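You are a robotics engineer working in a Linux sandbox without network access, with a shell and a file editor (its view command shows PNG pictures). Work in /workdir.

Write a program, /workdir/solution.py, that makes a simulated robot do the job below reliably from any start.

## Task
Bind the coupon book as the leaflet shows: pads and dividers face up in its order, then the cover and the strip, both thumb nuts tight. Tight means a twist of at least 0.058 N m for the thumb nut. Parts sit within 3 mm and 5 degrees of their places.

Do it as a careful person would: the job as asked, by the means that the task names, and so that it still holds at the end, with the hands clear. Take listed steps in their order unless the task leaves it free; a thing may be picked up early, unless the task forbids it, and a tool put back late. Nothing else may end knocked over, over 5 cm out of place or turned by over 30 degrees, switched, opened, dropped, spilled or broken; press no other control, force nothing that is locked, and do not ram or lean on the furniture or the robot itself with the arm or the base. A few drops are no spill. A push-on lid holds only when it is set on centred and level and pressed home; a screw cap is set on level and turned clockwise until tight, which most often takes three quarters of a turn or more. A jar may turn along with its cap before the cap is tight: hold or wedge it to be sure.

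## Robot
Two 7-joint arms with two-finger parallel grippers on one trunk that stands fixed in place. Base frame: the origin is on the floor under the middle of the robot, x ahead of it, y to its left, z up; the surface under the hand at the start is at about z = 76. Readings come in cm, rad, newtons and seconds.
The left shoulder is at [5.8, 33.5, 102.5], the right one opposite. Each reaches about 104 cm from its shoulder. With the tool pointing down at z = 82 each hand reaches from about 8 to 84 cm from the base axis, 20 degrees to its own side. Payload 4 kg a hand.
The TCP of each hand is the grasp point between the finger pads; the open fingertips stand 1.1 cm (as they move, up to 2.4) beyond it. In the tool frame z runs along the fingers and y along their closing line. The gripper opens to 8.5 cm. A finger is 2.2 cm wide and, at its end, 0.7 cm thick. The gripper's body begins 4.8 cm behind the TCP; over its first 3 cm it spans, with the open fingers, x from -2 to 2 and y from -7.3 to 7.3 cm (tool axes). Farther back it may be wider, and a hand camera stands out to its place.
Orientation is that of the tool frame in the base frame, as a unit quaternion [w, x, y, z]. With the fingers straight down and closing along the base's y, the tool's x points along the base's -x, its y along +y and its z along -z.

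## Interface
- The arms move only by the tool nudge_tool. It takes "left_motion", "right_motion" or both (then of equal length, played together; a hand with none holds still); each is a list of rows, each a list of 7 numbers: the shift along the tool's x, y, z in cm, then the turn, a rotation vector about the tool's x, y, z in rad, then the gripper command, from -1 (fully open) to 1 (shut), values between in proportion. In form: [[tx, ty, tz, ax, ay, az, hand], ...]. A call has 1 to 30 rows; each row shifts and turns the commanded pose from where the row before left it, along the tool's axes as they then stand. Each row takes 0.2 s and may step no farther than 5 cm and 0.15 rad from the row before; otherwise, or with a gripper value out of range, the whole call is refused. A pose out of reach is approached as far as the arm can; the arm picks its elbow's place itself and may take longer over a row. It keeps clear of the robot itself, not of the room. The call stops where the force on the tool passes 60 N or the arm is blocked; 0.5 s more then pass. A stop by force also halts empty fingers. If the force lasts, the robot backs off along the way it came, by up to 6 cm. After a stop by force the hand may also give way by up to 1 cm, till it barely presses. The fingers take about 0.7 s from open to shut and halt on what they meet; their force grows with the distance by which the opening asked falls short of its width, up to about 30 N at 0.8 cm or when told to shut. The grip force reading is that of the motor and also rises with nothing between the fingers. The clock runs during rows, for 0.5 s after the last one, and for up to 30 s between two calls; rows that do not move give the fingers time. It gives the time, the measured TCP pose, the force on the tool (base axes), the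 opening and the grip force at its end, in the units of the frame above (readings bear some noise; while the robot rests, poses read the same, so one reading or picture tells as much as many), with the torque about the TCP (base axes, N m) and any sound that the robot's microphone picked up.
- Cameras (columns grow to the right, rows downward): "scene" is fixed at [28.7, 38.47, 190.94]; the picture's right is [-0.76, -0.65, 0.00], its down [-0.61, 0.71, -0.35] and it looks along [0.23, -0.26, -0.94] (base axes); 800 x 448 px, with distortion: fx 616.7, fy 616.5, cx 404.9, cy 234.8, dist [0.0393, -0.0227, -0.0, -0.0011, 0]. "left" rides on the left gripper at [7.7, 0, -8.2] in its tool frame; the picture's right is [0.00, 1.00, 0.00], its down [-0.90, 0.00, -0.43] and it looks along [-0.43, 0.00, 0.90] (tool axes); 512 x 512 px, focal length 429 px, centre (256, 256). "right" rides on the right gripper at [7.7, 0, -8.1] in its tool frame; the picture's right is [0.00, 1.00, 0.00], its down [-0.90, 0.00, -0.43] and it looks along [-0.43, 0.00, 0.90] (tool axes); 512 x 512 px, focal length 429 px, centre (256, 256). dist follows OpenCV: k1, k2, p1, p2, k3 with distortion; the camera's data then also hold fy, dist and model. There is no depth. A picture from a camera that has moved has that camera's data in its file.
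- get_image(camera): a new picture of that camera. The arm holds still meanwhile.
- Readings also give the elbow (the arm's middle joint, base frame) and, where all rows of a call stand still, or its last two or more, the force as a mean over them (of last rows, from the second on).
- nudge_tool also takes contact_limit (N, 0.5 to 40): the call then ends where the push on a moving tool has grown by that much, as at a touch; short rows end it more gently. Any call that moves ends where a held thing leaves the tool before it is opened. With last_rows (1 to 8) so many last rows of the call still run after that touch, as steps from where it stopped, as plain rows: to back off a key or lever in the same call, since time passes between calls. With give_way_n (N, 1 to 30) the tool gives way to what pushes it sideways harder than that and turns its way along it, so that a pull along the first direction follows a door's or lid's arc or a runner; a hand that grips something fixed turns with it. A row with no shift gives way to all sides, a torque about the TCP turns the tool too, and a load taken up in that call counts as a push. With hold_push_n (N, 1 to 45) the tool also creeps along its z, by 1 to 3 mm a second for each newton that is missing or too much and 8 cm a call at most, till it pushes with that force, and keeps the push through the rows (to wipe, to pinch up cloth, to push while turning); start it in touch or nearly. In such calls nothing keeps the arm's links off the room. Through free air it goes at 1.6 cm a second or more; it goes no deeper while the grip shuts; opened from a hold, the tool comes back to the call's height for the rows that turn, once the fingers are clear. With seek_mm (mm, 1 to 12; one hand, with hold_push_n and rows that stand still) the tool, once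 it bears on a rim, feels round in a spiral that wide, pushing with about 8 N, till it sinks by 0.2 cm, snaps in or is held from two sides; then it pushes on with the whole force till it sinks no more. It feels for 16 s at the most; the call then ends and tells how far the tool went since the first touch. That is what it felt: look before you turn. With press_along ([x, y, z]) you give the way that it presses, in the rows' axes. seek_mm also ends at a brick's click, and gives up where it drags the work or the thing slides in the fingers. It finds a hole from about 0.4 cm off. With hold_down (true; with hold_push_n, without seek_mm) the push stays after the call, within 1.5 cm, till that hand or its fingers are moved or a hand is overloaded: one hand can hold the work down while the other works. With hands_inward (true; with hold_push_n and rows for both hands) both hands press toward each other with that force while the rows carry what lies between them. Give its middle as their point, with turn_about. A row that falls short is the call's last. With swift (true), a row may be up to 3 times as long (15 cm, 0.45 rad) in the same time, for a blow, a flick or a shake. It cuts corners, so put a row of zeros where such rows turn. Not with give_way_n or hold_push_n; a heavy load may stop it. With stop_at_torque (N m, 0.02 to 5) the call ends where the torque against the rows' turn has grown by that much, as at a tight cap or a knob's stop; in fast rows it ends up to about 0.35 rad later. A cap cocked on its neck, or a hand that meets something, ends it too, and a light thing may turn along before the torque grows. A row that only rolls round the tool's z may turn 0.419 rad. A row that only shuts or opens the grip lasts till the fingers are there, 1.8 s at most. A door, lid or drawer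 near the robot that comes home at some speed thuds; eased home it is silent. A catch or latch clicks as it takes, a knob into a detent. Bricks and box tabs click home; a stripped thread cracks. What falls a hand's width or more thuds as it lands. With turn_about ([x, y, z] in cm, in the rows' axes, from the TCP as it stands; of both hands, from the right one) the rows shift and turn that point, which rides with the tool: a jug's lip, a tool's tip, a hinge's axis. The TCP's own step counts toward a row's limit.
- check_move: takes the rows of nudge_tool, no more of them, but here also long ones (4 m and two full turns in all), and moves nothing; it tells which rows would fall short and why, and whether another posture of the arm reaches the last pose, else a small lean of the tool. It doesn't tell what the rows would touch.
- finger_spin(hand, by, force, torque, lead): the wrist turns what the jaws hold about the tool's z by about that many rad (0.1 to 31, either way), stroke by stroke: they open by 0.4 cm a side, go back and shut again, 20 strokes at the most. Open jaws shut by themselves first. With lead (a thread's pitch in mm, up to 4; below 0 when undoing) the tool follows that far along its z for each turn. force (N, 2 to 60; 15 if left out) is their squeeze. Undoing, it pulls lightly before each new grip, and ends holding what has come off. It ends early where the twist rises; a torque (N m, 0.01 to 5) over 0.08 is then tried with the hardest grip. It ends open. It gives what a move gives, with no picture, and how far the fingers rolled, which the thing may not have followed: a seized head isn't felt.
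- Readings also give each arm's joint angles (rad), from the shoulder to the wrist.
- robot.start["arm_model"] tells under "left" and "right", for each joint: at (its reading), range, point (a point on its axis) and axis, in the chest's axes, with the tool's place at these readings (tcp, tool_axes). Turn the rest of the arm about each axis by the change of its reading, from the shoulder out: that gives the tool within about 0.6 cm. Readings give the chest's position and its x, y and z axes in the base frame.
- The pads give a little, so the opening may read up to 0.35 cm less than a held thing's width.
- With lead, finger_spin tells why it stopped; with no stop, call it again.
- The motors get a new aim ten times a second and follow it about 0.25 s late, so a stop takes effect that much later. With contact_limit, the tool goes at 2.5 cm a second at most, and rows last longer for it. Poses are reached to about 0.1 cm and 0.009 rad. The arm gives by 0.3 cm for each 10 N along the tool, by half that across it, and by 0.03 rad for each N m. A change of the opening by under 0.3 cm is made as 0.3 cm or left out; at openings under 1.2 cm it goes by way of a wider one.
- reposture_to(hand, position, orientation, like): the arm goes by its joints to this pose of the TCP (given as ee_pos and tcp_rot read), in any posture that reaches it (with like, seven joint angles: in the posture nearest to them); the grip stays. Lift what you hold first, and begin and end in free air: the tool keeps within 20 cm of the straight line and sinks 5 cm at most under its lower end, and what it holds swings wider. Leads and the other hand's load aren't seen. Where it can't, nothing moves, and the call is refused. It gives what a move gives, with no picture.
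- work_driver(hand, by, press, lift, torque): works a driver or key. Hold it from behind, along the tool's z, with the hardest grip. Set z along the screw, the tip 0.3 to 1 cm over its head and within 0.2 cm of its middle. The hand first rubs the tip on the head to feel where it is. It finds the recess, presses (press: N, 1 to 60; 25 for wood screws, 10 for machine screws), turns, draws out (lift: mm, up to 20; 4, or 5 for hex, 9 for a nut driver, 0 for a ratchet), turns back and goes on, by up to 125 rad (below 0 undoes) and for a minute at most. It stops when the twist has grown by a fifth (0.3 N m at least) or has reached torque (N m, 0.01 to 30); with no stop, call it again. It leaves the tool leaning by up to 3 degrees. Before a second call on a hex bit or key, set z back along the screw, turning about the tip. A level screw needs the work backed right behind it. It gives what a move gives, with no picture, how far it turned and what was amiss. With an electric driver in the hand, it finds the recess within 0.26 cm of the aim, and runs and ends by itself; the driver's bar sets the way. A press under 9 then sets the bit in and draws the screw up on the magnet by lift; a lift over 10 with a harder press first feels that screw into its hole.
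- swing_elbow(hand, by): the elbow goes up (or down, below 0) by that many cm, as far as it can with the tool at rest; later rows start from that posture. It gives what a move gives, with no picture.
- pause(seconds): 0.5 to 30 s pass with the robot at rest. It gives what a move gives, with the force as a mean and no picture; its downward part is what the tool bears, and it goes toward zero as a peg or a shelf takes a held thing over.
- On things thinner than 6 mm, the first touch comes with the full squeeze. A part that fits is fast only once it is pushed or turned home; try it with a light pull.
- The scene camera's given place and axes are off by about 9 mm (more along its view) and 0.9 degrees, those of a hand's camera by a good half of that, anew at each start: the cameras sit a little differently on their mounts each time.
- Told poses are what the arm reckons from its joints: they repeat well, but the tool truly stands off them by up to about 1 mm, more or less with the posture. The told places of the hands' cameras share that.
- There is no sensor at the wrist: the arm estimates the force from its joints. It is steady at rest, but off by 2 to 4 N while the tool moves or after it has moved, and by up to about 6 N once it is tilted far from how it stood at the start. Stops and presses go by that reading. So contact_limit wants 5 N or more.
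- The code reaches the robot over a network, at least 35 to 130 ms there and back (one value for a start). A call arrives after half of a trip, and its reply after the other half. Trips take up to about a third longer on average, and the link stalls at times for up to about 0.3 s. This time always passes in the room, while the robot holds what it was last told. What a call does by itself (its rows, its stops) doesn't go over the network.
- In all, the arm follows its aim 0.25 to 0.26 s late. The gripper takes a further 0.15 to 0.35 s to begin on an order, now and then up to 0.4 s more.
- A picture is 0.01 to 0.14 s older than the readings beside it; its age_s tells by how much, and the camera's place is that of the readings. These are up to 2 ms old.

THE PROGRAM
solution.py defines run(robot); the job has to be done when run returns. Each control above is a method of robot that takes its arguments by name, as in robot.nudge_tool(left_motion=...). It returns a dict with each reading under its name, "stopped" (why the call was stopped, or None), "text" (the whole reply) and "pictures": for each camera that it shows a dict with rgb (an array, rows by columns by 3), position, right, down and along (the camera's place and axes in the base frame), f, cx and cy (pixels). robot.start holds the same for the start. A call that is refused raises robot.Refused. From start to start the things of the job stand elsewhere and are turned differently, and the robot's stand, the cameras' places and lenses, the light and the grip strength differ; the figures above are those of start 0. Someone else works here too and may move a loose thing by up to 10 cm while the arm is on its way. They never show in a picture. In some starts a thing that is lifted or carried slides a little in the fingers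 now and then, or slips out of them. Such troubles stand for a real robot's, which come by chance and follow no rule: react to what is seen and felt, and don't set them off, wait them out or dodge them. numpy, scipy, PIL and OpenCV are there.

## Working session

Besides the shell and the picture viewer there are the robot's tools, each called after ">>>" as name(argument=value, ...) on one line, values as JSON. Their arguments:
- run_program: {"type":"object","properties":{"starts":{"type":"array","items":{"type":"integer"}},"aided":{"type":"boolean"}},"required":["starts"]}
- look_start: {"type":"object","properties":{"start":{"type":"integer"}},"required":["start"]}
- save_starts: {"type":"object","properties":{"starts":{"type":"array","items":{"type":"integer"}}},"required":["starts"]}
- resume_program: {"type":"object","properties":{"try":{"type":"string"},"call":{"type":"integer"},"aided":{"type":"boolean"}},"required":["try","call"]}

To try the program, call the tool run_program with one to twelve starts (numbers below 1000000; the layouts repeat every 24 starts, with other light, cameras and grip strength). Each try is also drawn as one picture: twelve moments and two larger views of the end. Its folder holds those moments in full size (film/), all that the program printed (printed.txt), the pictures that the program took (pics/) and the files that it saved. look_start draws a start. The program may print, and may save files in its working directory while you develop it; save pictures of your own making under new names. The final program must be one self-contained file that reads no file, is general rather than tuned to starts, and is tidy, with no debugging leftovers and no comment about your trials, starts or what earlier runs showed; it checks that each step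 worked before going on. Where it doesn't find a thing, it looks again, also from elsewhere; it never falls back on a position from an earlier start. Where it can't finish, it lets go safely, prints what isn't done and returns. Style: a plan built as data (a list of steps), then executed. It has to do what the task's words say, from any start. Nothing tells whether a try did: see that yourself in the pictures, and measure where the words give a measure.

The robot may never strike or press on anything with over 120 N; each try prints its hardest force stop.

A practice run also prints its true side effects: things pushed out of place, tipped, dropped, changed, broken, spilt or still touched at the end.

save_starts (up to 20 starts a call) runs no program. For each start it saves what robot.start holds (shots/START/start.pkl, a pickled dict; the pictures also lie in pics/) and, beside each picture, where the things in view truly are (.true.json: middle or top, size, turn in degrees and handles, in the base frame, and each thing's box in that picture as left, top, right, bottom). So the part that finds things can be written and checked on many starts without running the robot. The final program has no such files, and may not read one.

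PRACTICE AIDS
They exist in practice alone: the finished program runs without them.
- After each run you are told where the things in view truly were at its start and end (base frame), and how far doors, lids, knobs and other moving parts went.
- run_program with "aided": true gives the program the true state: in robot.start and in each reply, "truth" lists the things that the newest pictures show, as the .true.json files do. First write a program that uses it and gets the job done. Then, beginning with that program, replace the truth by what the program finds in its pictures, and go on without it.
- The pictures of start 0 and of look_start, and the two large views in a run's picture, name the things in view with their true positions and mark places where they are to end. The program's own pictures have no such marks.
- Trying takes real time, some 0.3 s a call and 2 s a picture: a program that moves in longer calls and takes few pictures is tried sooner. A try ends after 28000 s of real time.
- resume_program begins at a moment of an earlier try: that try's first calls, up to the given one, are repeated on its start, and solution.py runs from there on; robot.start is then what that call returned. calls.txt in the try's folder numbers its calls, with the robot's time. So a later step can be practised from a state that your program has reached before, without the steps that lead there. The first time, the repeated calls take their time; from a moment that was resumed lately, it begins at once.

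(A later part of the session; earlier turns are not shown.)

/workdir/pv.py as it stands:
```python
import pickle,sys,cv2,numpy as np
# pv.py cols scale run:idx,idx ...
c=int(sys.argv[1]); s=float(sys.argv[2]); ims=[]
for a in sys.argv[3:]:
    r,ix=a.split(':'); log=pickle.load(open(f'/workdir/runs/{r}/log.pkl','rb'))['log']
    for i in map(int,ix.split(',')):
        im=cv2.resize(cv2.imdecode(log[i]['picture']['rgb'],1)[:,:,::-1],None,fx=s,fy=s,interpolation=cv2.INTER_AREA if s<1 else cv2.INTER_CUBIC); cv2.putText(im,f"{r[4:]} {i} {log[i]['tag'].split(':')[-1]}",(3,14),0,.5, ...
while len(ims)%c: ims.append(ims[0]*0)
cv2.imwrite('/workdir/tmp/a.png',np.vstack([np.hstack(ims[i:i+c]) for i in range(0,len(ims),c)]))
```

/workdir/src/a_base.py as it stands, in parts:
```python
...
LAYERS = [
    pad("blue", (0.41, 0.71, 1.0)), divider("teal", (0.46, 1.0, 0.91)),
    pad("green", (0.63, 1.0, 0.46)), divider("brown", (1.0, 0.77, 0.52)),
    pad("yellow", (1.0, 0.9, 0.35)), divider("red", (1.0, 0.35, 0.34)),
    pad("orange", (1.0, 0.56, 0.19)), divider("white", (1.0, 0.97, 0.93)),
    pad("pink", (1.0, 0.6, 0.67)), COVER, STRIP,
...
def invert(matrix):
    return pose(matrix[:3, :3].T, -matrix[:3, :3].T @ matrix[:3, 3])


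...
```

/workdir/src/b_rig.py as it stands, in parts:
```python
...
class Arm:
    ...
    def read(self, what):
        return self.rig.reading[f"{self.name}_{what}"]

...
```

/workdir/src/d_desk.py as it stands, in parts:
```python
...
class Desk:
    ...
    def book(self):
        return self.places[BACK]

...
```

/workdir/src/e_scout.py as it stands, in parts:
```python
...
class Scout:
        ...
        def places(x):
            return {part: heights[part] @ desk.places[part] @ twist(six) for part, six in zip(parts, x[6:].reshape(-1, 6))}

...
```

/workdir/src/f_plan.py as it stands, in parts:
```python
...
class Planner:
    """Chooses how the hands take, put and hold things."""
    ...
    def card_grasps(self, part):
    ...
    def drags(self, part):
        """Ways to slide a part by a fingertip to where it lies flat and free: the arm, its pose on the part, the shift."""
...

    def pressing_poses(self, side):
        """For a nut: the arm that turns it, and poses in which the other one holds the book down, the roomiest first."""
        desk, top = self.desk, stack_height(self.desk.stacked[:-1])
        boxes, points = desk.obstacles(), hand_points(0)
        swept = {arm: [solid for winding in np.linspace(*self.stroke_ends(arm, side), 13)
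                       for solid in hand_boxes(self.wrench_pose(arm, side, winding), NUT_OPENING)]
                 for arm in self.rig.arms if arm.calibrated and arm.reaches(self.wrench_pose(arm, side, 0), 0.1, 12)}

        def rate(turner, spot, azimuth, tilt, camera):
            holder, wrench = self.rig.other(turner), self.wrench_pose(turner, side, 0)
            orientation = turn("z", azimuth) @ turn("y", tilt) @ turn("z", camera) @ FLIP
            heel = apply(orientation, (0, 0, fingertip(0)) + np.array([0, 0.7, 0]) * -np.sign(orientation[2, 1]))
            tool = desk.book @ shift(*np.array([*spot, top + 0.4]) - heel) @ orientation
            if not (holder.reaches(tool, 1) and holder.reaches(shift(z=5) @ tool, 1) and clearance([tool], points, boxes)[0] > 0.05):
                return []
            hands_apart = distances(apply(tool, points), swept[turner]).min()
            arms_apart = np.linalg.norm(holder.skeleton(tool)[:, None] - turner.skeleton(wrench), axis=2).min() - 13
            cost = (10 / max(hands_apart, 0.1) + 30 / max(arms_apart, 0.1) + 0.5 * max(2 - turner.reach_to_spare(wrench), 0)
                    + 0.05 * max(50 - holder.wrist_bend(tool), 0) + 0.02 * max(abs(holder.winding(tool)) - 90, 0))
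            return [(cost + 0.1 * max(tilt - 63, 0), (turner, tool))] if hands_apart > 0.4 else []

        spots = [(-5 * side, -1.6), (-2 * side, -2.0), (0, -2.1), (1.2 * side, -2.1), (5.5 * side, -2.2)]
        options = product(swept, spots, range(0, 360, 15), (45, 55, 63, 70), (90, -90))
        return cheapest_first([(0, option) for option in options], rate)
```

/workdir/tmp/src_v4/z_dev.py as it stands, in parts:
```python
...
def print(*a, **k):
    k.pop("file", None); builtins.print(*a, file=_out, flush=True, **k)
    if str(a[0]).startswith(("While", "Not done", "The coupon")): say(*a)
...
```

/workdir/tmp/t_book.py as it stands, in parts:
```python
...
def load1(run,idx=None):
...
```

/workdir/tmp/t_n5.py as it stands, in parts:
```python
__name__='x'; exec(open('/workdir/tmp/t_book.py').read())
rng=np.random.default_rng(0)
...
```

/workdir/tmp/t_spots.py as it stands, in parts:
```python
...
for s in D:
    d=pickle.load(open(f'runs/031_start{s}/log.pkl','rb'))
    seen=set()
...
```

```bash
cd /workdir; cat > tmp/t_sp2.py <<'E'
__name__='x'; exec(open('/workdir/tmp/t_book.py').read())
import time, inspect, textwrap
src=open('/workdir/src/f_plan.py').read(); src=textwrap.dedent(src[src.index('    def pressing_poses'):])
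src=src.replace('def pressing_poses(self, side):','def pp(self, side, spots, lift=0):').replace("    spots = [(-5 * side, -1.6), (-2 * side, -2.0), (0, -2.1), (1.2 * side, -2.1), (5.5 * side, -2.2)]\n","").replace('top + 0.4','top + 0.4 + lift').replace("(turner, tool))]","(turner, tool, spot, azimuth, tilt, round(hands_apart,1), round(arms_apart,1), round(cost,1)))]")
exec(src)
for s in (16,22,9,5,0,4,19):
    d,rig,get=load1(f'031_start{s}')
    i=[k for k,e in enumerate(d['log']) if e['tag'].startswith('tight')][0]
    v,desk,S=get(i)
    for a in rig.arms: a.calibrated=True
    P=Planner(rig,desk)
    print('start',s,desk.book[:2,3])
    for side in (-1,1):
        out=[]
        for spot in [(-2*side,0.2),(-2*side,-0.8),(0,0.2),(0,-0.8),(-3*side,0),(-4*side,-0.3),(1*side,-1.5),(3*side,-2.0)]:
            o=next(pp(P,side,[spot]),None)
            out.append(f"{spot}:"+("-" if o is None else f"{o[0].name[0]} az{o[3]} t{o[4]} h{o[5]} a{o[6]} c{o[7]}"))
        print('  ',side,' | '.join(out))
E
time python tmp/t_sp2.py
```

```text
start 16 [44.66 41.2 ]
   -1 (2, 0.2):l az300 t63 h1.9 a3.0 c15.4 | (2, -0.8):l az330 t70 h3.1 a12.2 c6.0 | (0, 0.2):l az300 t63 h0.6 a2.0 c30.8 | (0, -0.8):l az315 t70 h1.4 a8.2 c11.0 | (3, 0):l az285 t70 h2.7 a-3.8 c303.7 | (4, -0.3):l az345 t70 h4.3 a13.8 c4.6 | (-1, -1.5):l az315 t70 h1.3 a7.0 c12.5 | (-3, -2.0):l az315 t70 h0.5 a5.4 c25.3
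   1 (-2, 0.2):- | (-2, -0.8):l az285 t70 h0.9 a-5.3 c311.1 | (0, 0.2):- | (0, -0.8):- | (-3, 0):l az285 t70 h0.9 a-4.6 c311.3 | (-4, -0.3):l az285 t70 h1.7 a-4.9 c305.9 | (1, -1.5):l az285 t70 h0.7 a-5.8 c313.6 | (3, -2.0):l az285 t70 h0.5 a-5.7 c319.6
start 22 [49.73 35.99]
   -1 (2, 0.2):l az300 t70 h2.2 a10.0 c7.5 | (2, -0.8):l az330 t70 h3.1 a12.2 c5.8 | (0, 0.2):l az300 t70 h0.8 a8.8 c16.8 | (0, -0.8):l az315 t70 h1.4 a10.6 c10.1 | (3, 0):l az285 t63 h2.0 a4.7 c11.4 | (4, -0.3):l az330 t70 h4.2 a13.6 c4.6 | (-1, -1.5):l az315 t70 h1.3 a10.3 c10.9 | (-3, -2.0):l az300 t70 h0.8 a5.2 c19.0
   1 (-2, 0.2):- | (-2, -0.8):l az285 t63 h0.5 a1.8 c37.9 | (0, 0.2):- | (0, -0.8):l az270 t70 h0.9 a-1.5 c311.0 | (-3, 0):l az285 t70 h0.8 a1.1 c39.4 | (-4, -0.3):l az285 t63 h1.0 a1.4 c31.2 | (1, -1.5):l az285 t70 h0.6 a1.1 c42.9 | (3, -2.0):l az285 t63 h0.4 a2.9 c33.7
start 9 [44.73 36.06]
   -1 (2, 0.2):l az315 t63 h2.3 a9.7 c8.0 | (2, -0.8):l az330 t70 h3.1 a12.2 c5.7 | (0, 0.2):l az300 t70 h0.8 a4.4 c20.1 | (0, -0.8):l az315 t70 h1.4 a10.6 c9.8 | (3, 0):l az285 t70 h2.7 a-1.2 c303.7 | (4, -0.3):l az330 t70 h4.2 a13.6 c4.6 | (-1, -1.5):l az315 t70 h1.3 a10.3 c10.8 | (-3, -2.0):l az315 t70 h0.5 a8.8 c23.7
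   1 (-2, 0.2):- | (-2, -0.8):l az285 t70 h0.8 a-4.6 c312.3 | (0, 0.2):- | (0, -0.8):l az270 t70 h0.9 a-6.3 c310.7 | (-3, 0):l az285 t70 h0.8 a-4.1 c313.3 | (-4, -0.3):l az300 t70 h0.4 a1.3 c46.9 | (1, -1.5):l az270 t70 h0.9 a-6.9 c311.7 | (3, -2.0):l az270 t70 h0.8 a-7.4 c312.8
start 5 [67.3  11.89]
   -1 (2, 0.2):l az330 t63 h2.5 a10.1 c7.3 | (2, -0.8):l az330 t70 h3.1 a12.2 c5.7 | (0, 0.2):l az345 t63 h1.1 a8.5 c12.8 | (0, -0.8):l az330 t63 h1.4 a8.9 c10.7 | (3, 0):l az285 t70 h2.7 a4.8 c9.9 | (4, -0.3):l az345 t63 h4.3 a12.2 c4.9 | (-1, -1.5):l az315 t70 h1.3 a8.7 c11.2 | (-3, -2.0):l az300 t70 h0.8 a5.1 c18.9
   1 (-2, 0.2):- | (-2, -0.8):- | (0, 0.2):- | (0, -0.8):- | (-3, 0):- | (-4, -0.3):l az300 t70 h0.4 a6.5 c28.4 | (1, -1.5):l az285 t70 h0.7 a6.0 c20.0 | (3, -2.0):l az285 t70 h0.5 a5.1 c25.8
start 0 [64.13  1.2 ]
   -1 (2, 0.2):l az330 t63 h2.5 a10.1 c7.0 | (2, -0.8):l az330 t63 h2.9 a10.5 c6.3 | (0, 0.2):l az345 t63 h1.1 a8.5 c12.3 | (0, -0.8):l az330 t63 h1.4 a8.9 c10.4 | (3, 0):l az285 t70 h2.7 a3.2 c13.0 | (4, -0.3):l az345 t63 h3.7 a12.2 c5.1 | (-1, -1.5):l az315 t63 h1.2 a8.5 c11.7 | (-3, -2.0):l az300 t70 h0.8 a4.1 c20.2
   1 (-2, 0.2):r az210 t70 h2.0 a11.8 c7.6 | (-2, -0.8):r az210 t70 h2.5 a12.2 c6.5 | (0, 0.2):- | (0, -0.8):r az225 t70 h1.1 a10.6 c11.6 | (-3, 0):l az270 t70 h1.8 a5.5 c11.1 | (-4, -0.3):r az210 t70 h3.6 a13.6 c5.0 | (1, -1.5):r az240 t70 h0.9 a10.3 c13.8 | (3, -2.0):r az255 t70 h0.5 a9.9 c22.6
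start 4 [64.11 -6.05]
   -1 (2, 0.2):r az300 t70 h2.2 a10.7 c7.3 | (2, -0.8):r az300 t63 h2.5 a9.7 c7.1 | (0, 0.2):r az315 t63 h0.9 a8.2 c15.3 | (0, -0.8):r az315 t63 h1.4 a8.7 c10.8 | (3, 0):r az285 t70 h2.7 a10.4 c6.6 | (4, -0.3):r az300 t63 h3.6 a10.7 c5.6 | (-1, -1.5):r az315 t63 h1.2 a8.7 c11.6 | (-3, -2.0):r az285 t70 h0.9 a9.9 c13.8
   1 (-2, 0.2):r az210 t70 h2.1 a11.8 c7.4 | (-2, -0.8):r az210 t70 h2.4 a12.2 c6.6 | (0, 0.2):l az255 t70 h0.6 a-1.1 c316.9 | (0, -0.8):r az225 t70 h1.1 a10.6 c12.0 | (-3, 0):r az255 t70 h0.8 a10.4 c16.1 | (-4, -0.3):r az210 t70 h3.6 a13.6 c5.0 | (1, -1.5):r az225 t70 h1.0 a10.3 c12.9 | (3, -2.0):r az270 t70 h0.8 a9.8 c16.2
start 19 [67.69  4.73]
   -1 (2, 0.2):l az330 t63 h2.5 a10.1 c7.9 | (2, -0.8):l az330 t63 h2.9 a10.5 c7.1 | (0, 0.2):l az345 t63 h1.1 a8.5 c13.4 | (0, -0.8):l az330 t63 h1.4 a8.9 c11.3 | (3, 0):l az285 t70 h2.7 a2.0 c19.8 | (4, -0.3):l az345 t63 h4.2 a12.2 c5.7 | (-1, -1.5):l az315 t70 h1.3 a7.8 c12.5 | (-3, -2.0):l az300 t70 h0.8 a2.7 c24.8
   1 (-2, 0.2):r az225 t70 h1.7 a11.4 c8.5 | (-2, -0.8):r az210 t70 h2.5 a12.2 c6.5 | (0, 0.2):- | (0, -0.8):r az225 t70 h1.1 a10.6 c11.7 | (-3, 0):r az255 t70 h1.0 a10.4 c13.1 | (-4, -0.3):r az225 t70 h3.1 a13.1 c5.6 | (1, -1.5):r az240 t70 h0.9 a10.3 c13.6 | (3, -2.0):l az270 t70 h0.8 a3.3 c21.4
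real	0m10.417s
user	0m10.241s
sys	0m0.167s
```

```bash
cd /workdir; sed -n 1,84p src/f_plan.py; sed -n '102,215p' src/f_plan.py; sed -n 76,112p src/d_desk.py; grep -n -A14 "laying the white" runs/031_start17/dev.txt | head -5; awk '/^== laying the white/{f=1} f' runs/031_start17/dev.txt | cut -c1-170 | head -40
```

```text
# ---------------------------------------------------------------- choosing grasps
# A hold is the tool's pose in the frame of the thing that it holds.

APPROACH = 8.0
CARD_PLAY, NUT_PLAY, SQUEEZE = 1.0, 1.5, 0.9
HOVER, NUT_GRIP_HEIGHT = POST_HEIGHT + 1.6, 0.3
NUT_OPENING, STROKE = 2 * NUT_RADIUS + NUT_PLAY, 167
GRAZE, DEAREST = 0.25, 16


@dataclass
class Grasp:
    arm: Arm
    hold: np.ndarray
    width: float
    play: float
    source: np.ndarray
    spin: float = 0.0
    berth: np.ndarray = None

    @property
    def opening(self):
        return self.width + self.play


def fingertips(width, outer=True):
    """The corners of both fingertips round a thing of this width, in the tool frame."""
    return grid((-1.1, 1.1), np.array([-1, 1]) * (width / 2 + 0.7 * outer), (fingertip(width),))


def overhang(hold, width):
    """How far the fingertips reach below the underside of what they hold."""
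    return max(-apply(hold, np.vstack([fingertips(width), fingertips(width, False)]))[:, 2].min(), 0)


def aimed(orientation, width, placed, tips_at, through, floor=BOARD_TOP + 0.1):
    """The hold with the higher fingertip at tips_at, or as low as the floor allows, whose axis meets a point.

    Also returns the height of that fingertip in the thing's frame.
    """
    higher = apply(orientation, fingertips(width, False))[:, 2].reshape(2, 2).min(0).max()
    for _ in range(2):
        z = tips_at - higher
        axis = orientation[:3, 2]
        hold = shift(*(np.array(through) + axis * (z - through[2]) / axis[2])) @ orientation
        lowest = apply(placed @ hold, np.vstack([fingertips(width), fingertips(width, False)]))[:, 2].min()
        tips_at += max(floor - lowest, 0) / placed[2, 2]
    return hold, z + higher


def card_options():
    """Ways to take a flat part across its width, with what speaks against each.

    The fingertips reach under the part, stay beside it, or graze what it lies on with their corners.
    """
    for side, offset, tilt, roll, skew, (depth, extra) in product(
            (180, 0), (0, 0.7, -0.7, 2.5, -2.5, 4.5, -4.5), (0, 12, -12, 24, -24, 35, -35, 45, -45),
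            (0, 3, -3, 5, -5, 7, -7, 10, -10), (0, 10, -10), (("under", 0), ("beside", 2), ("grazing", 3))):
        toward_camera = offset * np.cos(np.radians(side)) > 1
        cost = (0.05 * abs(tilt) + 0.4 * abs(roll) + 0.3 * abs(offset) + 0.4 * abs(skew) + 1.5 * toward_camera
                + 0.3 * (side == 0) + extra)
        if cost < 11 and (depth != "grazing" or abs(tilt) > 20 and not skew):
            yield cost, (side, offset, tilt, roll, skew, depth)


def nut_options():
    for yaw, tilt, offset in product(range(0, 360, 10), (0, 15, -15, 30, -30), (0, 0.5, -0.5)):
        yield 0.08 * abs(tilt) + 4 * abs(offset), (yaw, tilt, offset)


def slanted(nut, orientation):
    """A slanted tool whose fingertips just cover the middle of a nut's knurl, a corner of them nearly at the ground."""
    edge = apply(nut, (0, 0, NUT_SHOULDER / 2)) + 0.1 * orientation[:3, 2]
    rise = orientation[2, 0]
    aside = (footing(nut)[2, 3] + 0.1 + 1.1 * abs(rise) - edge[2]) / rise
    return pose(orientation[:3, :3], edge) @ shift(aside, 0, -fingertip(2 * NUT_RADIUS))


def hover_place(book, hold, height):
    """Where a thing waits in front of the posts so that the camera sees both it and them."""
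    return book @ shift(-2.5 * np.sign(hold[0, 0]), -4.0, height)

    def strain(self, arm, tools):
        """What speaks against the arm at these poses; infinite if it can't get there."""
        spare = min(arm.reach_to_spare(tool) for tool in tools)
        if not arm.calibrated or spare < 0.3 or not all(arm.reaches(tool, bend=12) for tool in tools):
            return np.inf
        return (0.3 * max(2.5 - spare, 0) + 0.02 * max(max(abs(arm.winding(tool)) for tool in tools) - 90, 0)
                + 0.05 * max(25 - min(arm.wrist_bend(tool) for tool in tools), 0) + 0.7 * arm.is_resting())

    def crowding(self, tool, width, play, boxes):
        """What speaks against the hand's coming in to this pose; infinite if it would touch something."""
        way_in = [tool @ shift(z=-back) for back in (0, 0.5, 1, 2, 3.5, 5.5, APPROACH)]
        spots = [apply(tool, hand_points(width))] + [apply(step, hand_points(width + play)) for step in way_in]
        room = distances(np.vstack(spots), boxes).min()
        posts = apply(invert(tool), [self.desk.post(side, POST_HEIGHT)[:3, 3] for side in SIDES])
        under_palm = (posts[:, 2] < -4.2) & (np.abs(posts[:, 0]) < 2.7) & (np.abs(posts[:, 1]) < 7.5)
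        if room < 0.04 or under_palm.any() or np.vstack(spots)[:, 2].min() < BOARD_TOP + 0.04:
            return np.inf
        return 5 * max(0.6 - room, 0)

    def card_grasps(self, part):
        desk, placed = self.desk, self.desk.places[part]
        boxes = desk.obstacles(but=part)

        def rate(side, offset, tilt, roll, skew, depth):
            orientation = turn("x", roll) @ turn("z", side) @ FLIP @ turn("y", tilt)
            tips_at = {"under": -0.3 - abs(tilt) / 150 + abs(roll) / 40, "beside": 0.06, "grazing": 0.1 - GRAZE}[depth]
            give = GRAZE * (depth == "grazing")
            hold, tips_at = aimed(orientation, part.width, placed, tips_at, (offset, 0, part.thick / 2), BOARD_TOP + 0.1 - give)
            source = placed @ shift(offset) @ turn("z", skew) @ shift(-offset)
            pick = source @ hold
            put = desk.seat(part) @ shift(z=overhang(hold, part.width) + 0.1) @ hold
            tools = [pick, pick @ shift(z=-APPROACH), put, desk.book @ shift(0, BACK.hole_y - part.hole_y, HOVER) @ hold,
                     hover_place(desk.book, hold, HOVER) @ hold]
            bite = part.thick - tips_at
            strains = {arm: self.strain(arm, tools) if bite > 0.2 else np.inf for arm in self.rig.arms}
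            if min(strains.values()) == np.inf:
                return []
            cost = 40 * max(min(part.thick + 0.15, 0.45) - bite, 0)
            cost += self.crowding(shift(z=give) @ pick, part.width, CARD_PLAY, boxes)
            cost += self.crowding(put, part.width, CARD_PLAY, boxes) if cost < np.inf else 0
            return [(cost + strain, Grasp(arm, hold, part.width, CARD_PLAY, source))
                    for arm, strain in strains.items() if cost + strain < DEAREST]

        return cheapest_first(card_options(), rate)

    def drags(self, part):
        """Ways to slide a part by a fingertip to where it lies flat and free: the arm, its pose on the part, the shift."""
        desk, placed = self.desk, self.desk.places[part]
        boxes, points = desk.obstacles(but=part), apply(placed, part_points(part))
        flat = shift(z=BOARD_TOP + 0.1 - placed[2, 3]) @ level(placed)
        berth = apply(flat, part_points(replace(part, length=part.length + 0.6, width=part.width + 4)))
        leaning = min(distances(points, boxes).min(), 0) - 0.1
        downhill = -np.sign(placed[2, 1])
        posts = np.array([desk.post(side, height)[:3, 3] for side in SIDES for height in np.arange(0, POST_HEIGHT, 0.05)])

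        def rate(distance, direction):
            way = apply(turn("z", direction), (distance, 0, 0))
            on_board = np.abs(apply(invert(desk.board), berth + way)[:, :2]) < (BOARD_LENGTH / 2, BOARD_WIDTH / 2 + 1)
            if not on_board.all() or distances(berth + way, boxes).min() < 0.1:
                return []
            if any(distances(points + share * way, boxes).min() < leaning for share in np.linspace(0, 1, 12)):
                return []
            plans = []
            for arm, yaw in product(self.rig.arms, (0, 90, 180, 270)):
                orientation = turn("x", -12 * downhill) @ turn("z", yaw) @ FLIP
                corners = apply(orientation, fingertips(0))
                heel = corners[np.argsort(corners[:, 2])[:2]].mean(0)
                tool = placed @ shift(*np.array([0, 1.5 * downhill, part.thick + 0.1]) - heel) @ orientation
                tools = [shift(*share * way) @ tool for share in (0, 0.3, 0.6, 1)] + [shift(z=APPROACH) @ tool]
                if clearance(tools, hand_points(0), boxes).min() > 0.05:
                    plans.append((self.strain(arm, tools), (arm, tool, way)))
            return sorted((plan for plan in plans if plan[0] < np.inf), key=lambda pair: pair[0])[:1]

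        hooked = distances(posts, [part_box(part, placed)]).min() < 0
        options = [] if hooked else product(np.arange(1.5, 24, 1.5), range(0, 360, 15))
        return cheapest_first([(option[0], option) for option in options], rate)

    def pushes(self, part):
        """Ways, of the same form, to push a part that hangs on both posts down along them."""
        desk = self.desk
        spot = apply(desk.places[part], (0, part.hole_y, part.thick))
        way = (BOARD_TOP + stack_height(desk.stacked) + part.thick - spot[2]) * UP

        def rate(arm, yaw):
            tool = shift(*spot + (fingertip(0) + 0.1) * UP) @ turn("z", heading(desk.book) + yaw) @ FLIP
            tools = [shift(z=APPROACH) @ tool, shift(*way) @ tool]
            strain = self.strain(arm, tools) if clearance(tools, hand_points(0), desk.backdrop()).min() > 0.05 else np.inf
            return [(strain, (arm, tool, way))] if strain < np.inf else []

        return cheapest_first([(0, option) for option in product(self.rig.arms, range(0, 360, 45))], rate)

    def nut_grasps(self, nut, side):
        desk, width = self.desk, 2 * NUT_RADIUS
        boxes = desk.obstacles(but=nut)

        def rate(yaw, tilt, offset):
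            source = nut @ turn("z", yaw)
            hold, _ = aimed(FLIP @ turn("y", tilt), width, source, NUT_GRIP_HEIGHT - abs(tilt) / 200, (offset, 0, 0.6))
            pick, plans = source @ hold, []
            for arm in self.rig.arms:
                cost = self.strain(arm, [pick, pick @ shift(z=-APPROACH)])
                cost += self.crowding(pick, width, NUT_PLAY, boxes) if cost < np.inf else 0
                for spin in range(0, 360, 30) if cost < np.inf else ():
                    put = desk.post(side, NUT_ENTRY) @ turn("z", spin) @ hold
                    tools = [put, shift(z=3) @ put, desk.post(side, HOVER) @ shift(0, -2.5) @ turn("z", spin) @ hold]
                    inward = 0.5 * (1 + side * np.cos(np.radians(spin)))
                    swing = abs(arm.winding(put) - arm.winding(pick)) / 100
                    total = cost + self.strain(arm, tools) + inward + swing
                    if total < np.inf and clearance(tools, hand_points(NUT_OPENING), desk.backdrop()).min() > 1.5:
                        plans.append((total, Grasp(arm, hold, width, NUT_PLAY, source, spin)))
            return sorted(plans, key=lambda pair: pair[0])[:1]

        return cheapest_first(nut_options(), rate)

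        for part, placed in self.places.items():
            x, y, _ = apply(invert(placed), point)
            if abs(x - part.tab / 2) < (part.length + part.tab) / 2 + margin and abs(y) < part.width / 2 + margin:
                return part
        return None

    def forget_nut(self, nut):
        self.nuts, self.lost_nut = [other for other in self.nuts if other is not nut], nut

    def post(self, side, height):
        """The frame on a post's axis at this height over the board."""
        return self.book @ shift(side * HOLE_X, BACK.hole_y, height)

    def backdrop(self):
        """The room behind the board that the leaflet, leaning back, the round basket and the gift box take up."""
        edge = self.board @ shift(0, BOARD_WIDTH / 2)
        return [box(edge @ shift(0, 0.4) @ turn("x", -24.5), (-70, 0, -1), (70, 12, 29.5)),
                box(edge, (-70, 1.7, 0), (-32, 30, 8.4)), box(edge, (-32, 2.7, 0), (-27, 30, 8.4)),
                box(edge, (29.4, 2.3, 0), (70, 30, 11.9))]

    def book_boxes(self):
        """Boxes around the stack, the posts with the gap between them, and the nuts on them."""
        cards, reach = [part for part in self.stacked if part is not STRIP], HOLE_X + POST_RADIUS
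        return [part_box(replace(BACK, tab=max(card.tab for card in [BACK] + cards)), self.book, stack_height(cards)),
                part_box(STRIP, self.post(0, 0), stack_height(self.stacked)),
                box(self.post(0, 0), (-reach, -POST_RADIUS, 0), (reach, POST_RADIUS, POST_HEIGHT)),
                *[nut_box(self.post(side, height)) for side, height in self.nuts_on.items()]]

    def obstacles(self, but=None):
        """Boxes around all that stands on the desk, but for one part or nut."""
        rail = np.array([RAIL_WIDTH, BOARD_WIDTH, 0]) / 2
        return (self.backdrop() + (self.book_boxes() if BACK in self.places else [])
                + [box(frame, -rail, rail + RAIL_HEIGHT * UP) for frame in self.rails]
                + [part_box(part, placed) for part, placed in self.places.items() if part is not BACK and part is not but]
                + [nut_box(nut) for nut in self.nuts if nut is not but])


134:== laying the white divider on the posts t 316.2
135-   grasp left x0.0 s180 t0 r0 o0.30
136-   [pic 43 pick t319.8]
137-   spot ('0.95 sight 1.00', array([-0.03, -0.02, -0.03]), 'discord 0.10', ' vs truth [-0.03  0.02 -0.03] yaw -0.0 tilt 0.1/0')
138-   grip 4.50 5.41 28.0 [0.2, 0.3, 0.1]
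== laying the white divider on the posts t 316.2
   grasp left x0.0 s180 t0 r0 o0.30
   [pic 43 pick t319.8]
   spot ('0.95 sight 1.00', array([-0.03, -0.02, -0.03]), 'discord 0.10', ' vs truth [-0.03  0.02 -0.03] yaw -0.0 tilt 0.1/0')
   grip 4.50 5.41 28.0 [0.2, 0.3, 0.1]
   call nudge_tool left 13 [40.17 33.51 86.83] F [-0.1, -0.6, -1.3] w 4.46 0.0 q [ 0.5  0.4  0.6  2.1 -0.3  0.7 -1.2] t 329.9 stopped in row 13 (left hand): the held thin
While laying the white divider on the posts: the white divider has left the fingers.
   [pic 44 glances t335.6]
   [pic 45 glances t339.4]
   recognise white divider True (array([40.13, 33.38, 78.39]), ' vs truth [0.01 0.11 1.79] yaw 0.1 tilt 42.9/43')
   book True support 0.65 sight 1.00 moved [0.02 0.02] 0.27  vs truth [-0.01 -0.01 -0.  ] yaw -0.2 tilt 0.0/0
While laying the white divider on the posts: the white divider can neither be taken nor slid.
   [pic 46 glances t352.4]
   [pic 47 glances t356.2]
   recognise white divider True (array([40.16, 33.36, 78.35]), ' vs truth [0.04 0.15 1.75] yaw 0.1 tilt 42.9/43')
   book True support 0.64 sight 1.00 moved [0.03 0.02] -0.05  vs truth [ 0.01  0.01 -0.  ] yaw -0.2 tilt 0.0/0
While laying the white divider on the posts: the white divider can neither be taken nor slid.
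   [pic 48 glances t367.7]
   [pic 49 glances t371.6]
   recognise white divider True (array([40.17, 33.39, 78.44]), ' vs truth [0.01 0.15 1.84] yaw 0.1 tilt 43.0/43')
   book True support 0.67 sight 1.00 moved [-0.02  0.  ] -0.27  vs truth [-0.01  0.01 -0.  ] yaw -0.5 tilt 0.0/0
While laying the white divider on the posts: the white divider can neither be taken nor slid.
   [pic 50 glances t385.0]
   [pic 51 glances t389.0]
   recognise white divider True (array([40.2 , 33.36, 78.41]), ' vs truth [0.04 0.18 1.81] yaw 0.0 tilt 42.9/43')
   book True support 0.66 sight 1.00 moved [0.02 0.02] 0.49  vs truth [ 0.01  0.03 -0.  ] yaw 0.0 tilt 0.0/0
While laying the white divider on the posts: the white divider can neither be taken nor slid.
   [pic 52 glances t402.5]
   [pic 53 glances t406.3]
   recognise white divider True (array([40.15, 33.37, 78.4 ]), ' vs truth [0.02 0.13 1.8 ] yaw 0.1 tilt 42.9/43')
   book True support 0.67 sight 1.00 moved [-0.02 -0.02] -0.13  vs truth [-0.01  0.01 -0.  ] yaw -0.1 tilt 0.0/0
While laying the white divider on the posts: the white divider can neither be taken nor slid.
   [pic 54 glances t419.6]
   [pic 55 glances t423.4]
   recognise white divider True (array([40.16, 33.38, 78.39]), ' vs truth [0.01 0.14 1.79] yaw 0.1 tilt 43.0/43')
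   book True support 0.69 sight 1.00 moved [ 0.02 -0.02] -0.36  vs truth [ 0.01 -0.01 -0.  ] yaw -0.5 tilt 0.0/0
While laying the white divider on the posts: the white divider can neither be taken nor slid.
   [pic 56 glances t437.0]
   [pic 57 glances t440.9]
   recognise white divider True (array([40.16, 33.38, 78.39]), ' vs truth [0.01 0.14 1.79] yaw 0.1 tilt 42.9/43')
```

```bash
cd /workdir; python pv.py 2 1 031_start17:44,45
```

```text
(no output)
```

View /workdir/tmp/a.png

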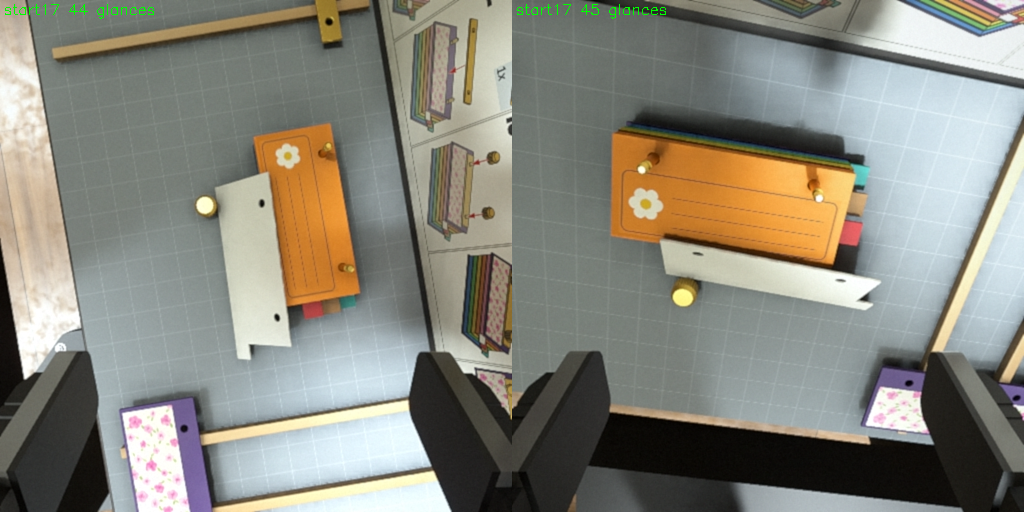

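```bash
cd /workdir; cat > tmp/t_17.py <<'E'
__name__='x'; exec(open('/workdir/tmp/t_book.py').read())
d,rig,get=load1('031_start17'); v,desk,S=get(46)
for a in rig.arms: a.calibrated=True
P=Planner(rig,desk); part=LAYERS[7]; B=invert(desk.book)
print((B@desk.places[part]).round(2),[ (B@n)[:3,3].round(1) for n in desk.nuts])
def show():
    import time; t=time.time()
    print('drags',[(a.name,(B[:3,:3]@w).round(1)) for a,tl,w in islice(P.drags(part),3)],'grasps',[(g.arm.name) for g in islice(P.card_grasps(part),2)], round(time.time()-t,1))
show(); nuts=desk.nuts; desk.nuts=[]; show()
E
python tmp/t_17.py; grep -n "def search_nut" -A32 src/e_scout.py; grep -n "def search(" -A40 src/e_scout.py
```

```text
[[ 1.    0.04 -0.03  2.57]
 [-0.05  0.73 -0.68 -4.41]
 [-0.    0.68  0.73  1.79]
 [ 0.    0.    0.    1.  ]] [array([-2.2, -7. ,  0. ]), array([ 30.1, -16.3,   0. ])]
drags [] grasps [] 1.1
drags [('right', array([-2.3, -3.9, -0. ])), ('right', array([-1.2, -4.3, -0. ])), ('right', array([-0.1, -4.5, -0. ]))] grasps [] 1.1
264:    def search_nut(self):
265-        for views in self.glances(self.desk.lost_nut):
266-            found = self.nuts_in(views)
267-            if found:
268-                self.desk.nuts = found + [nut for nut in self.desk.nuts if all(apart(nut, new) for new in found)]
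269-                return
270-        raise Trouble("a thumb nut is nowhere to be seen")
271-
272-
273-def apart(nut, other):
274-    return gap(footing(nut), footing(other))[0] > 1.4 * NUT_RADIUS
275-
276-
277-def nearest_rest(height):
278-    """The board's top or the rails', whichever is nearer."""
279-    return BOARD_TOP + RAIL_HEIGHT * (height > BOARD_TOP + RAIL_HEIGHT / 2)
280-
281-
282-def laid_flat(shape, found, views):
283-    """A fit's pose, flat on the board or the rails if that explains the views about as well."""
284-    drop = found.pose[2, 3] - nearest_rest(found.pose[2, 3])
285-    flat = fit(shape, shift(z=-drop) @ level(found.pose), views, ON_BOARD, NARROW)
286-    return flat.pose if abs(drop) < 0.25 and slope(found.pose) < 8 and flat.support > found.support - 0.1 else found.pose
287-
288-
289-def card_pose(part, options, view):
290-    """Of the ways round that the part may lie in an outline, the one that fits best, and how badly it does."""
291-    def cost(placed):
292-        evidence = judge(part_shape(part), placed, [view]).support if part is BACK else hole_contrast(part, placed, [view])
293-        return discord(part, placed, [view]) + 0.2 * (1 - min(evidence, 1))
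294-    return min(((cost(placed), placed) for placed in options), key=lambda option: option[0])
198:    def search(self, part):
199-        desk = self.desk
200-        top = stack_height(desk.stacked)
201-        planes = self.levels(0)
202-        if part is not BACK:
203-            planes += self.levels(RAIL_HEIGHT, 1.6, (top + POST_HEIGHT) / 2, top) + self.slopes(part)
204-        for views in self.glances(desk.places.get(part)):
205-            if self.recognise(part, views, planes, ON_BOARD if part is BACK else FREE):
206-                desk.astray.discard(part)
207-                self.follow_book(views)
208-                return
209-        raise Trouble(f"the {part.name} is nowhere to be seen")
210-
211-    def follow_book(self, views):
212-        """Fits the book anew; tells whether it is still about where it was."""
213-        shape, book = self.desk.shape(BACK), self.desk.book
214-
215-        def fitted(start, reaches):
216-            placed = fit(shape, start, views, ON_BOARD, reaches).pose
217-            whole, ends = (judge(edges, placed, views, HOLE_PLAY) for edges in (shape, lambda eye: crosswise(shape(eye))))
218-            return Fit(placed, min(whole.support, ends.support + 0.1), min(whole.in_sight, ends.in_sight))
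219-
220-        found = fitted(book, NARROW)
221-        if found.support < 0.8:
222-            steps = (0, 0.6, -0.6, 1.2, -1.2)
223-            other = surest([fitted(book @ shift(x, y), WIDE[1:]) for x, y in product(steps, steps)])
224-            found = other if other.good(found.support + 0.1, 0.2) else found
225-        sure = found.good(0.62 if gap(found.pose, book)[0] < 0.3 else 0.78, 0.2)
226-        if sure:
227-            self.desk.places[BACK] = found.pose
228-        return sure
229-
230-    def nuts_in(self, views, tilts=NUT_TILTS):
231-        """The loose nuts in these views, the surest first."""
232-        desk, spots, nuts = self.desk, [], []
233-        for view in views:
234-            found = find_brass_spots(view, desk.board, BOARD_LENGTH, BOARD_WIDTH)
235-            spots += [(spot, view) for spot in found if desk.owner(spot[:3, 3], 0.4) is None][:6]
236-            if STRIP in desk.stacked:
237-                panel = desk.book @ shift(0, PANEL_Y - 0.3, stack_height(desk.stacked[:-1]))
238-                found = find_brass_spots(view, panel, PANEL.length + 4, PANEL.width + 4)
```

```bash
cd /workdir; wc -l src/*; cat mk.sh; cat tmp/x_bare.py
```

```text
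   209 src/a_base.py
   225 src/b_rig.py
   481 src/c_vision.py
   220 src/d_desk.py
   294 src/e_scout.py
   295 src/f_plan.py
   421 src/g_bind.py
    41 src/y_run.py
   108 src/z_dev.py
  2294 total
#!/bin/sh
# mk.sh [extra]: final build without argument, dev build with one
cd /workdir
if [ -z "$1" ]; then cat src/[a-y]_*.py > solution.py; else cat src/[a-y]_*.py src/z_dev.py "$@" > solution.py; fi
python -m py_compile solution.py && wc -l solution.py

import os
rng = np.random.default_rng(int.from_bytes(os.urandom(4), "little"))
SIDE, Binder.BOOK_PUSH = (1 if rng.random() < 0.7 else -1), int(rng.choice([18, 30]))
FULL = stack_height(LAYERS)
def wrench_pose(self, arm, side, winding):
    position = self.desk.post(side, FULL + 0.25 + fingertip(2 * NUT_RADIUS))[:3, 3]
    return shift(*position) @ turn("z", bearing(position - arm.shoulder) + winding) @ FLIP
Planner.wrench_pose = wrench_pose
def state(arm):
    DEV["truth"] = arm.rig.robot.get_image(camera=arm.name).get("truth", [])
    b = [t for t in DEV["truth"] if "back" in t["name"]]; n = [t for t in DEV["truth"] if "nut" in t["name"] and t["centre"][2] > 78]
    return "rel %d z %s book %s %s" % ((n[0]["yaw"] - b[0]["yaw"]) % 360, n[0]["centre"][2], b[0]["centre"][:2], b[0]["yaw"]) if b and n else str(b + n)
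def tighten(self, side):
    desk = self.desk
    self.find(BACK)
    arm, press, (first, last) = self.bring_hands(side)
    holder = self.rig.other(arm)
    self.hold_book(holder, desk.book @ press)
    self.check_book(self.pilot.look(arm))
    wrench = self.planner.wrench_pose(arm, side, last)
    arm.line(shift(z=2.5) @ wrench)
    arm.line(wrench, 0.5, contact_limit=8)
    print("X variant", side, self.BOOK_PUSH, arm.name, press[:3, 3], "tilt %.0f" % np.degrees(np.arccos(-press[2, 2])), state(arm))
    span, extra, shut = first - last, 0, 2 * NUT_RADIUS - SQUEEZE
    M = lambda: arm.read("moment")[2]
    for k in range(19):
        if time.time() - T0 > DEV["limit"]: break
        forth = span - (40 if k >= 17 else 6 if k >= 12 else 0)
        self.stroke(arm, side, span, forth); out = [M()]
        if k >= 12:
            arm.follow(arm.rolled(3, 1)); out.append(M())
            arm.grip(NUT_OPENING); out.append(M())
            arm.follow([arm.aim] + arm.rolled(3, 1), shut); out.append(M())
            if k >= 17:
                closed = self.twists(arm, 17, 12); out.append(M())
            arm.grip(NUT_OPENING); out.append(M())
            if k >= 17: print("X   small steps %.3f idle %.3f" % (np.mean(closed), np.mean(self.twists(arm, 17, 12))))
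        print("X", k, out, state(arm), "t", self.rig.reading["time_s"], "real %.0f" % (time.time() - T0))
    self.clear_hands(); print("X end", state(arm))
Binder.tighten = tighten
PLAN = PLAN[:2] + [Step("nut", "set_nut", (SIDE,), 4), Step("tightening", "tighten", (SIDE,), 1)]
DEV["limit"] = 1700
```

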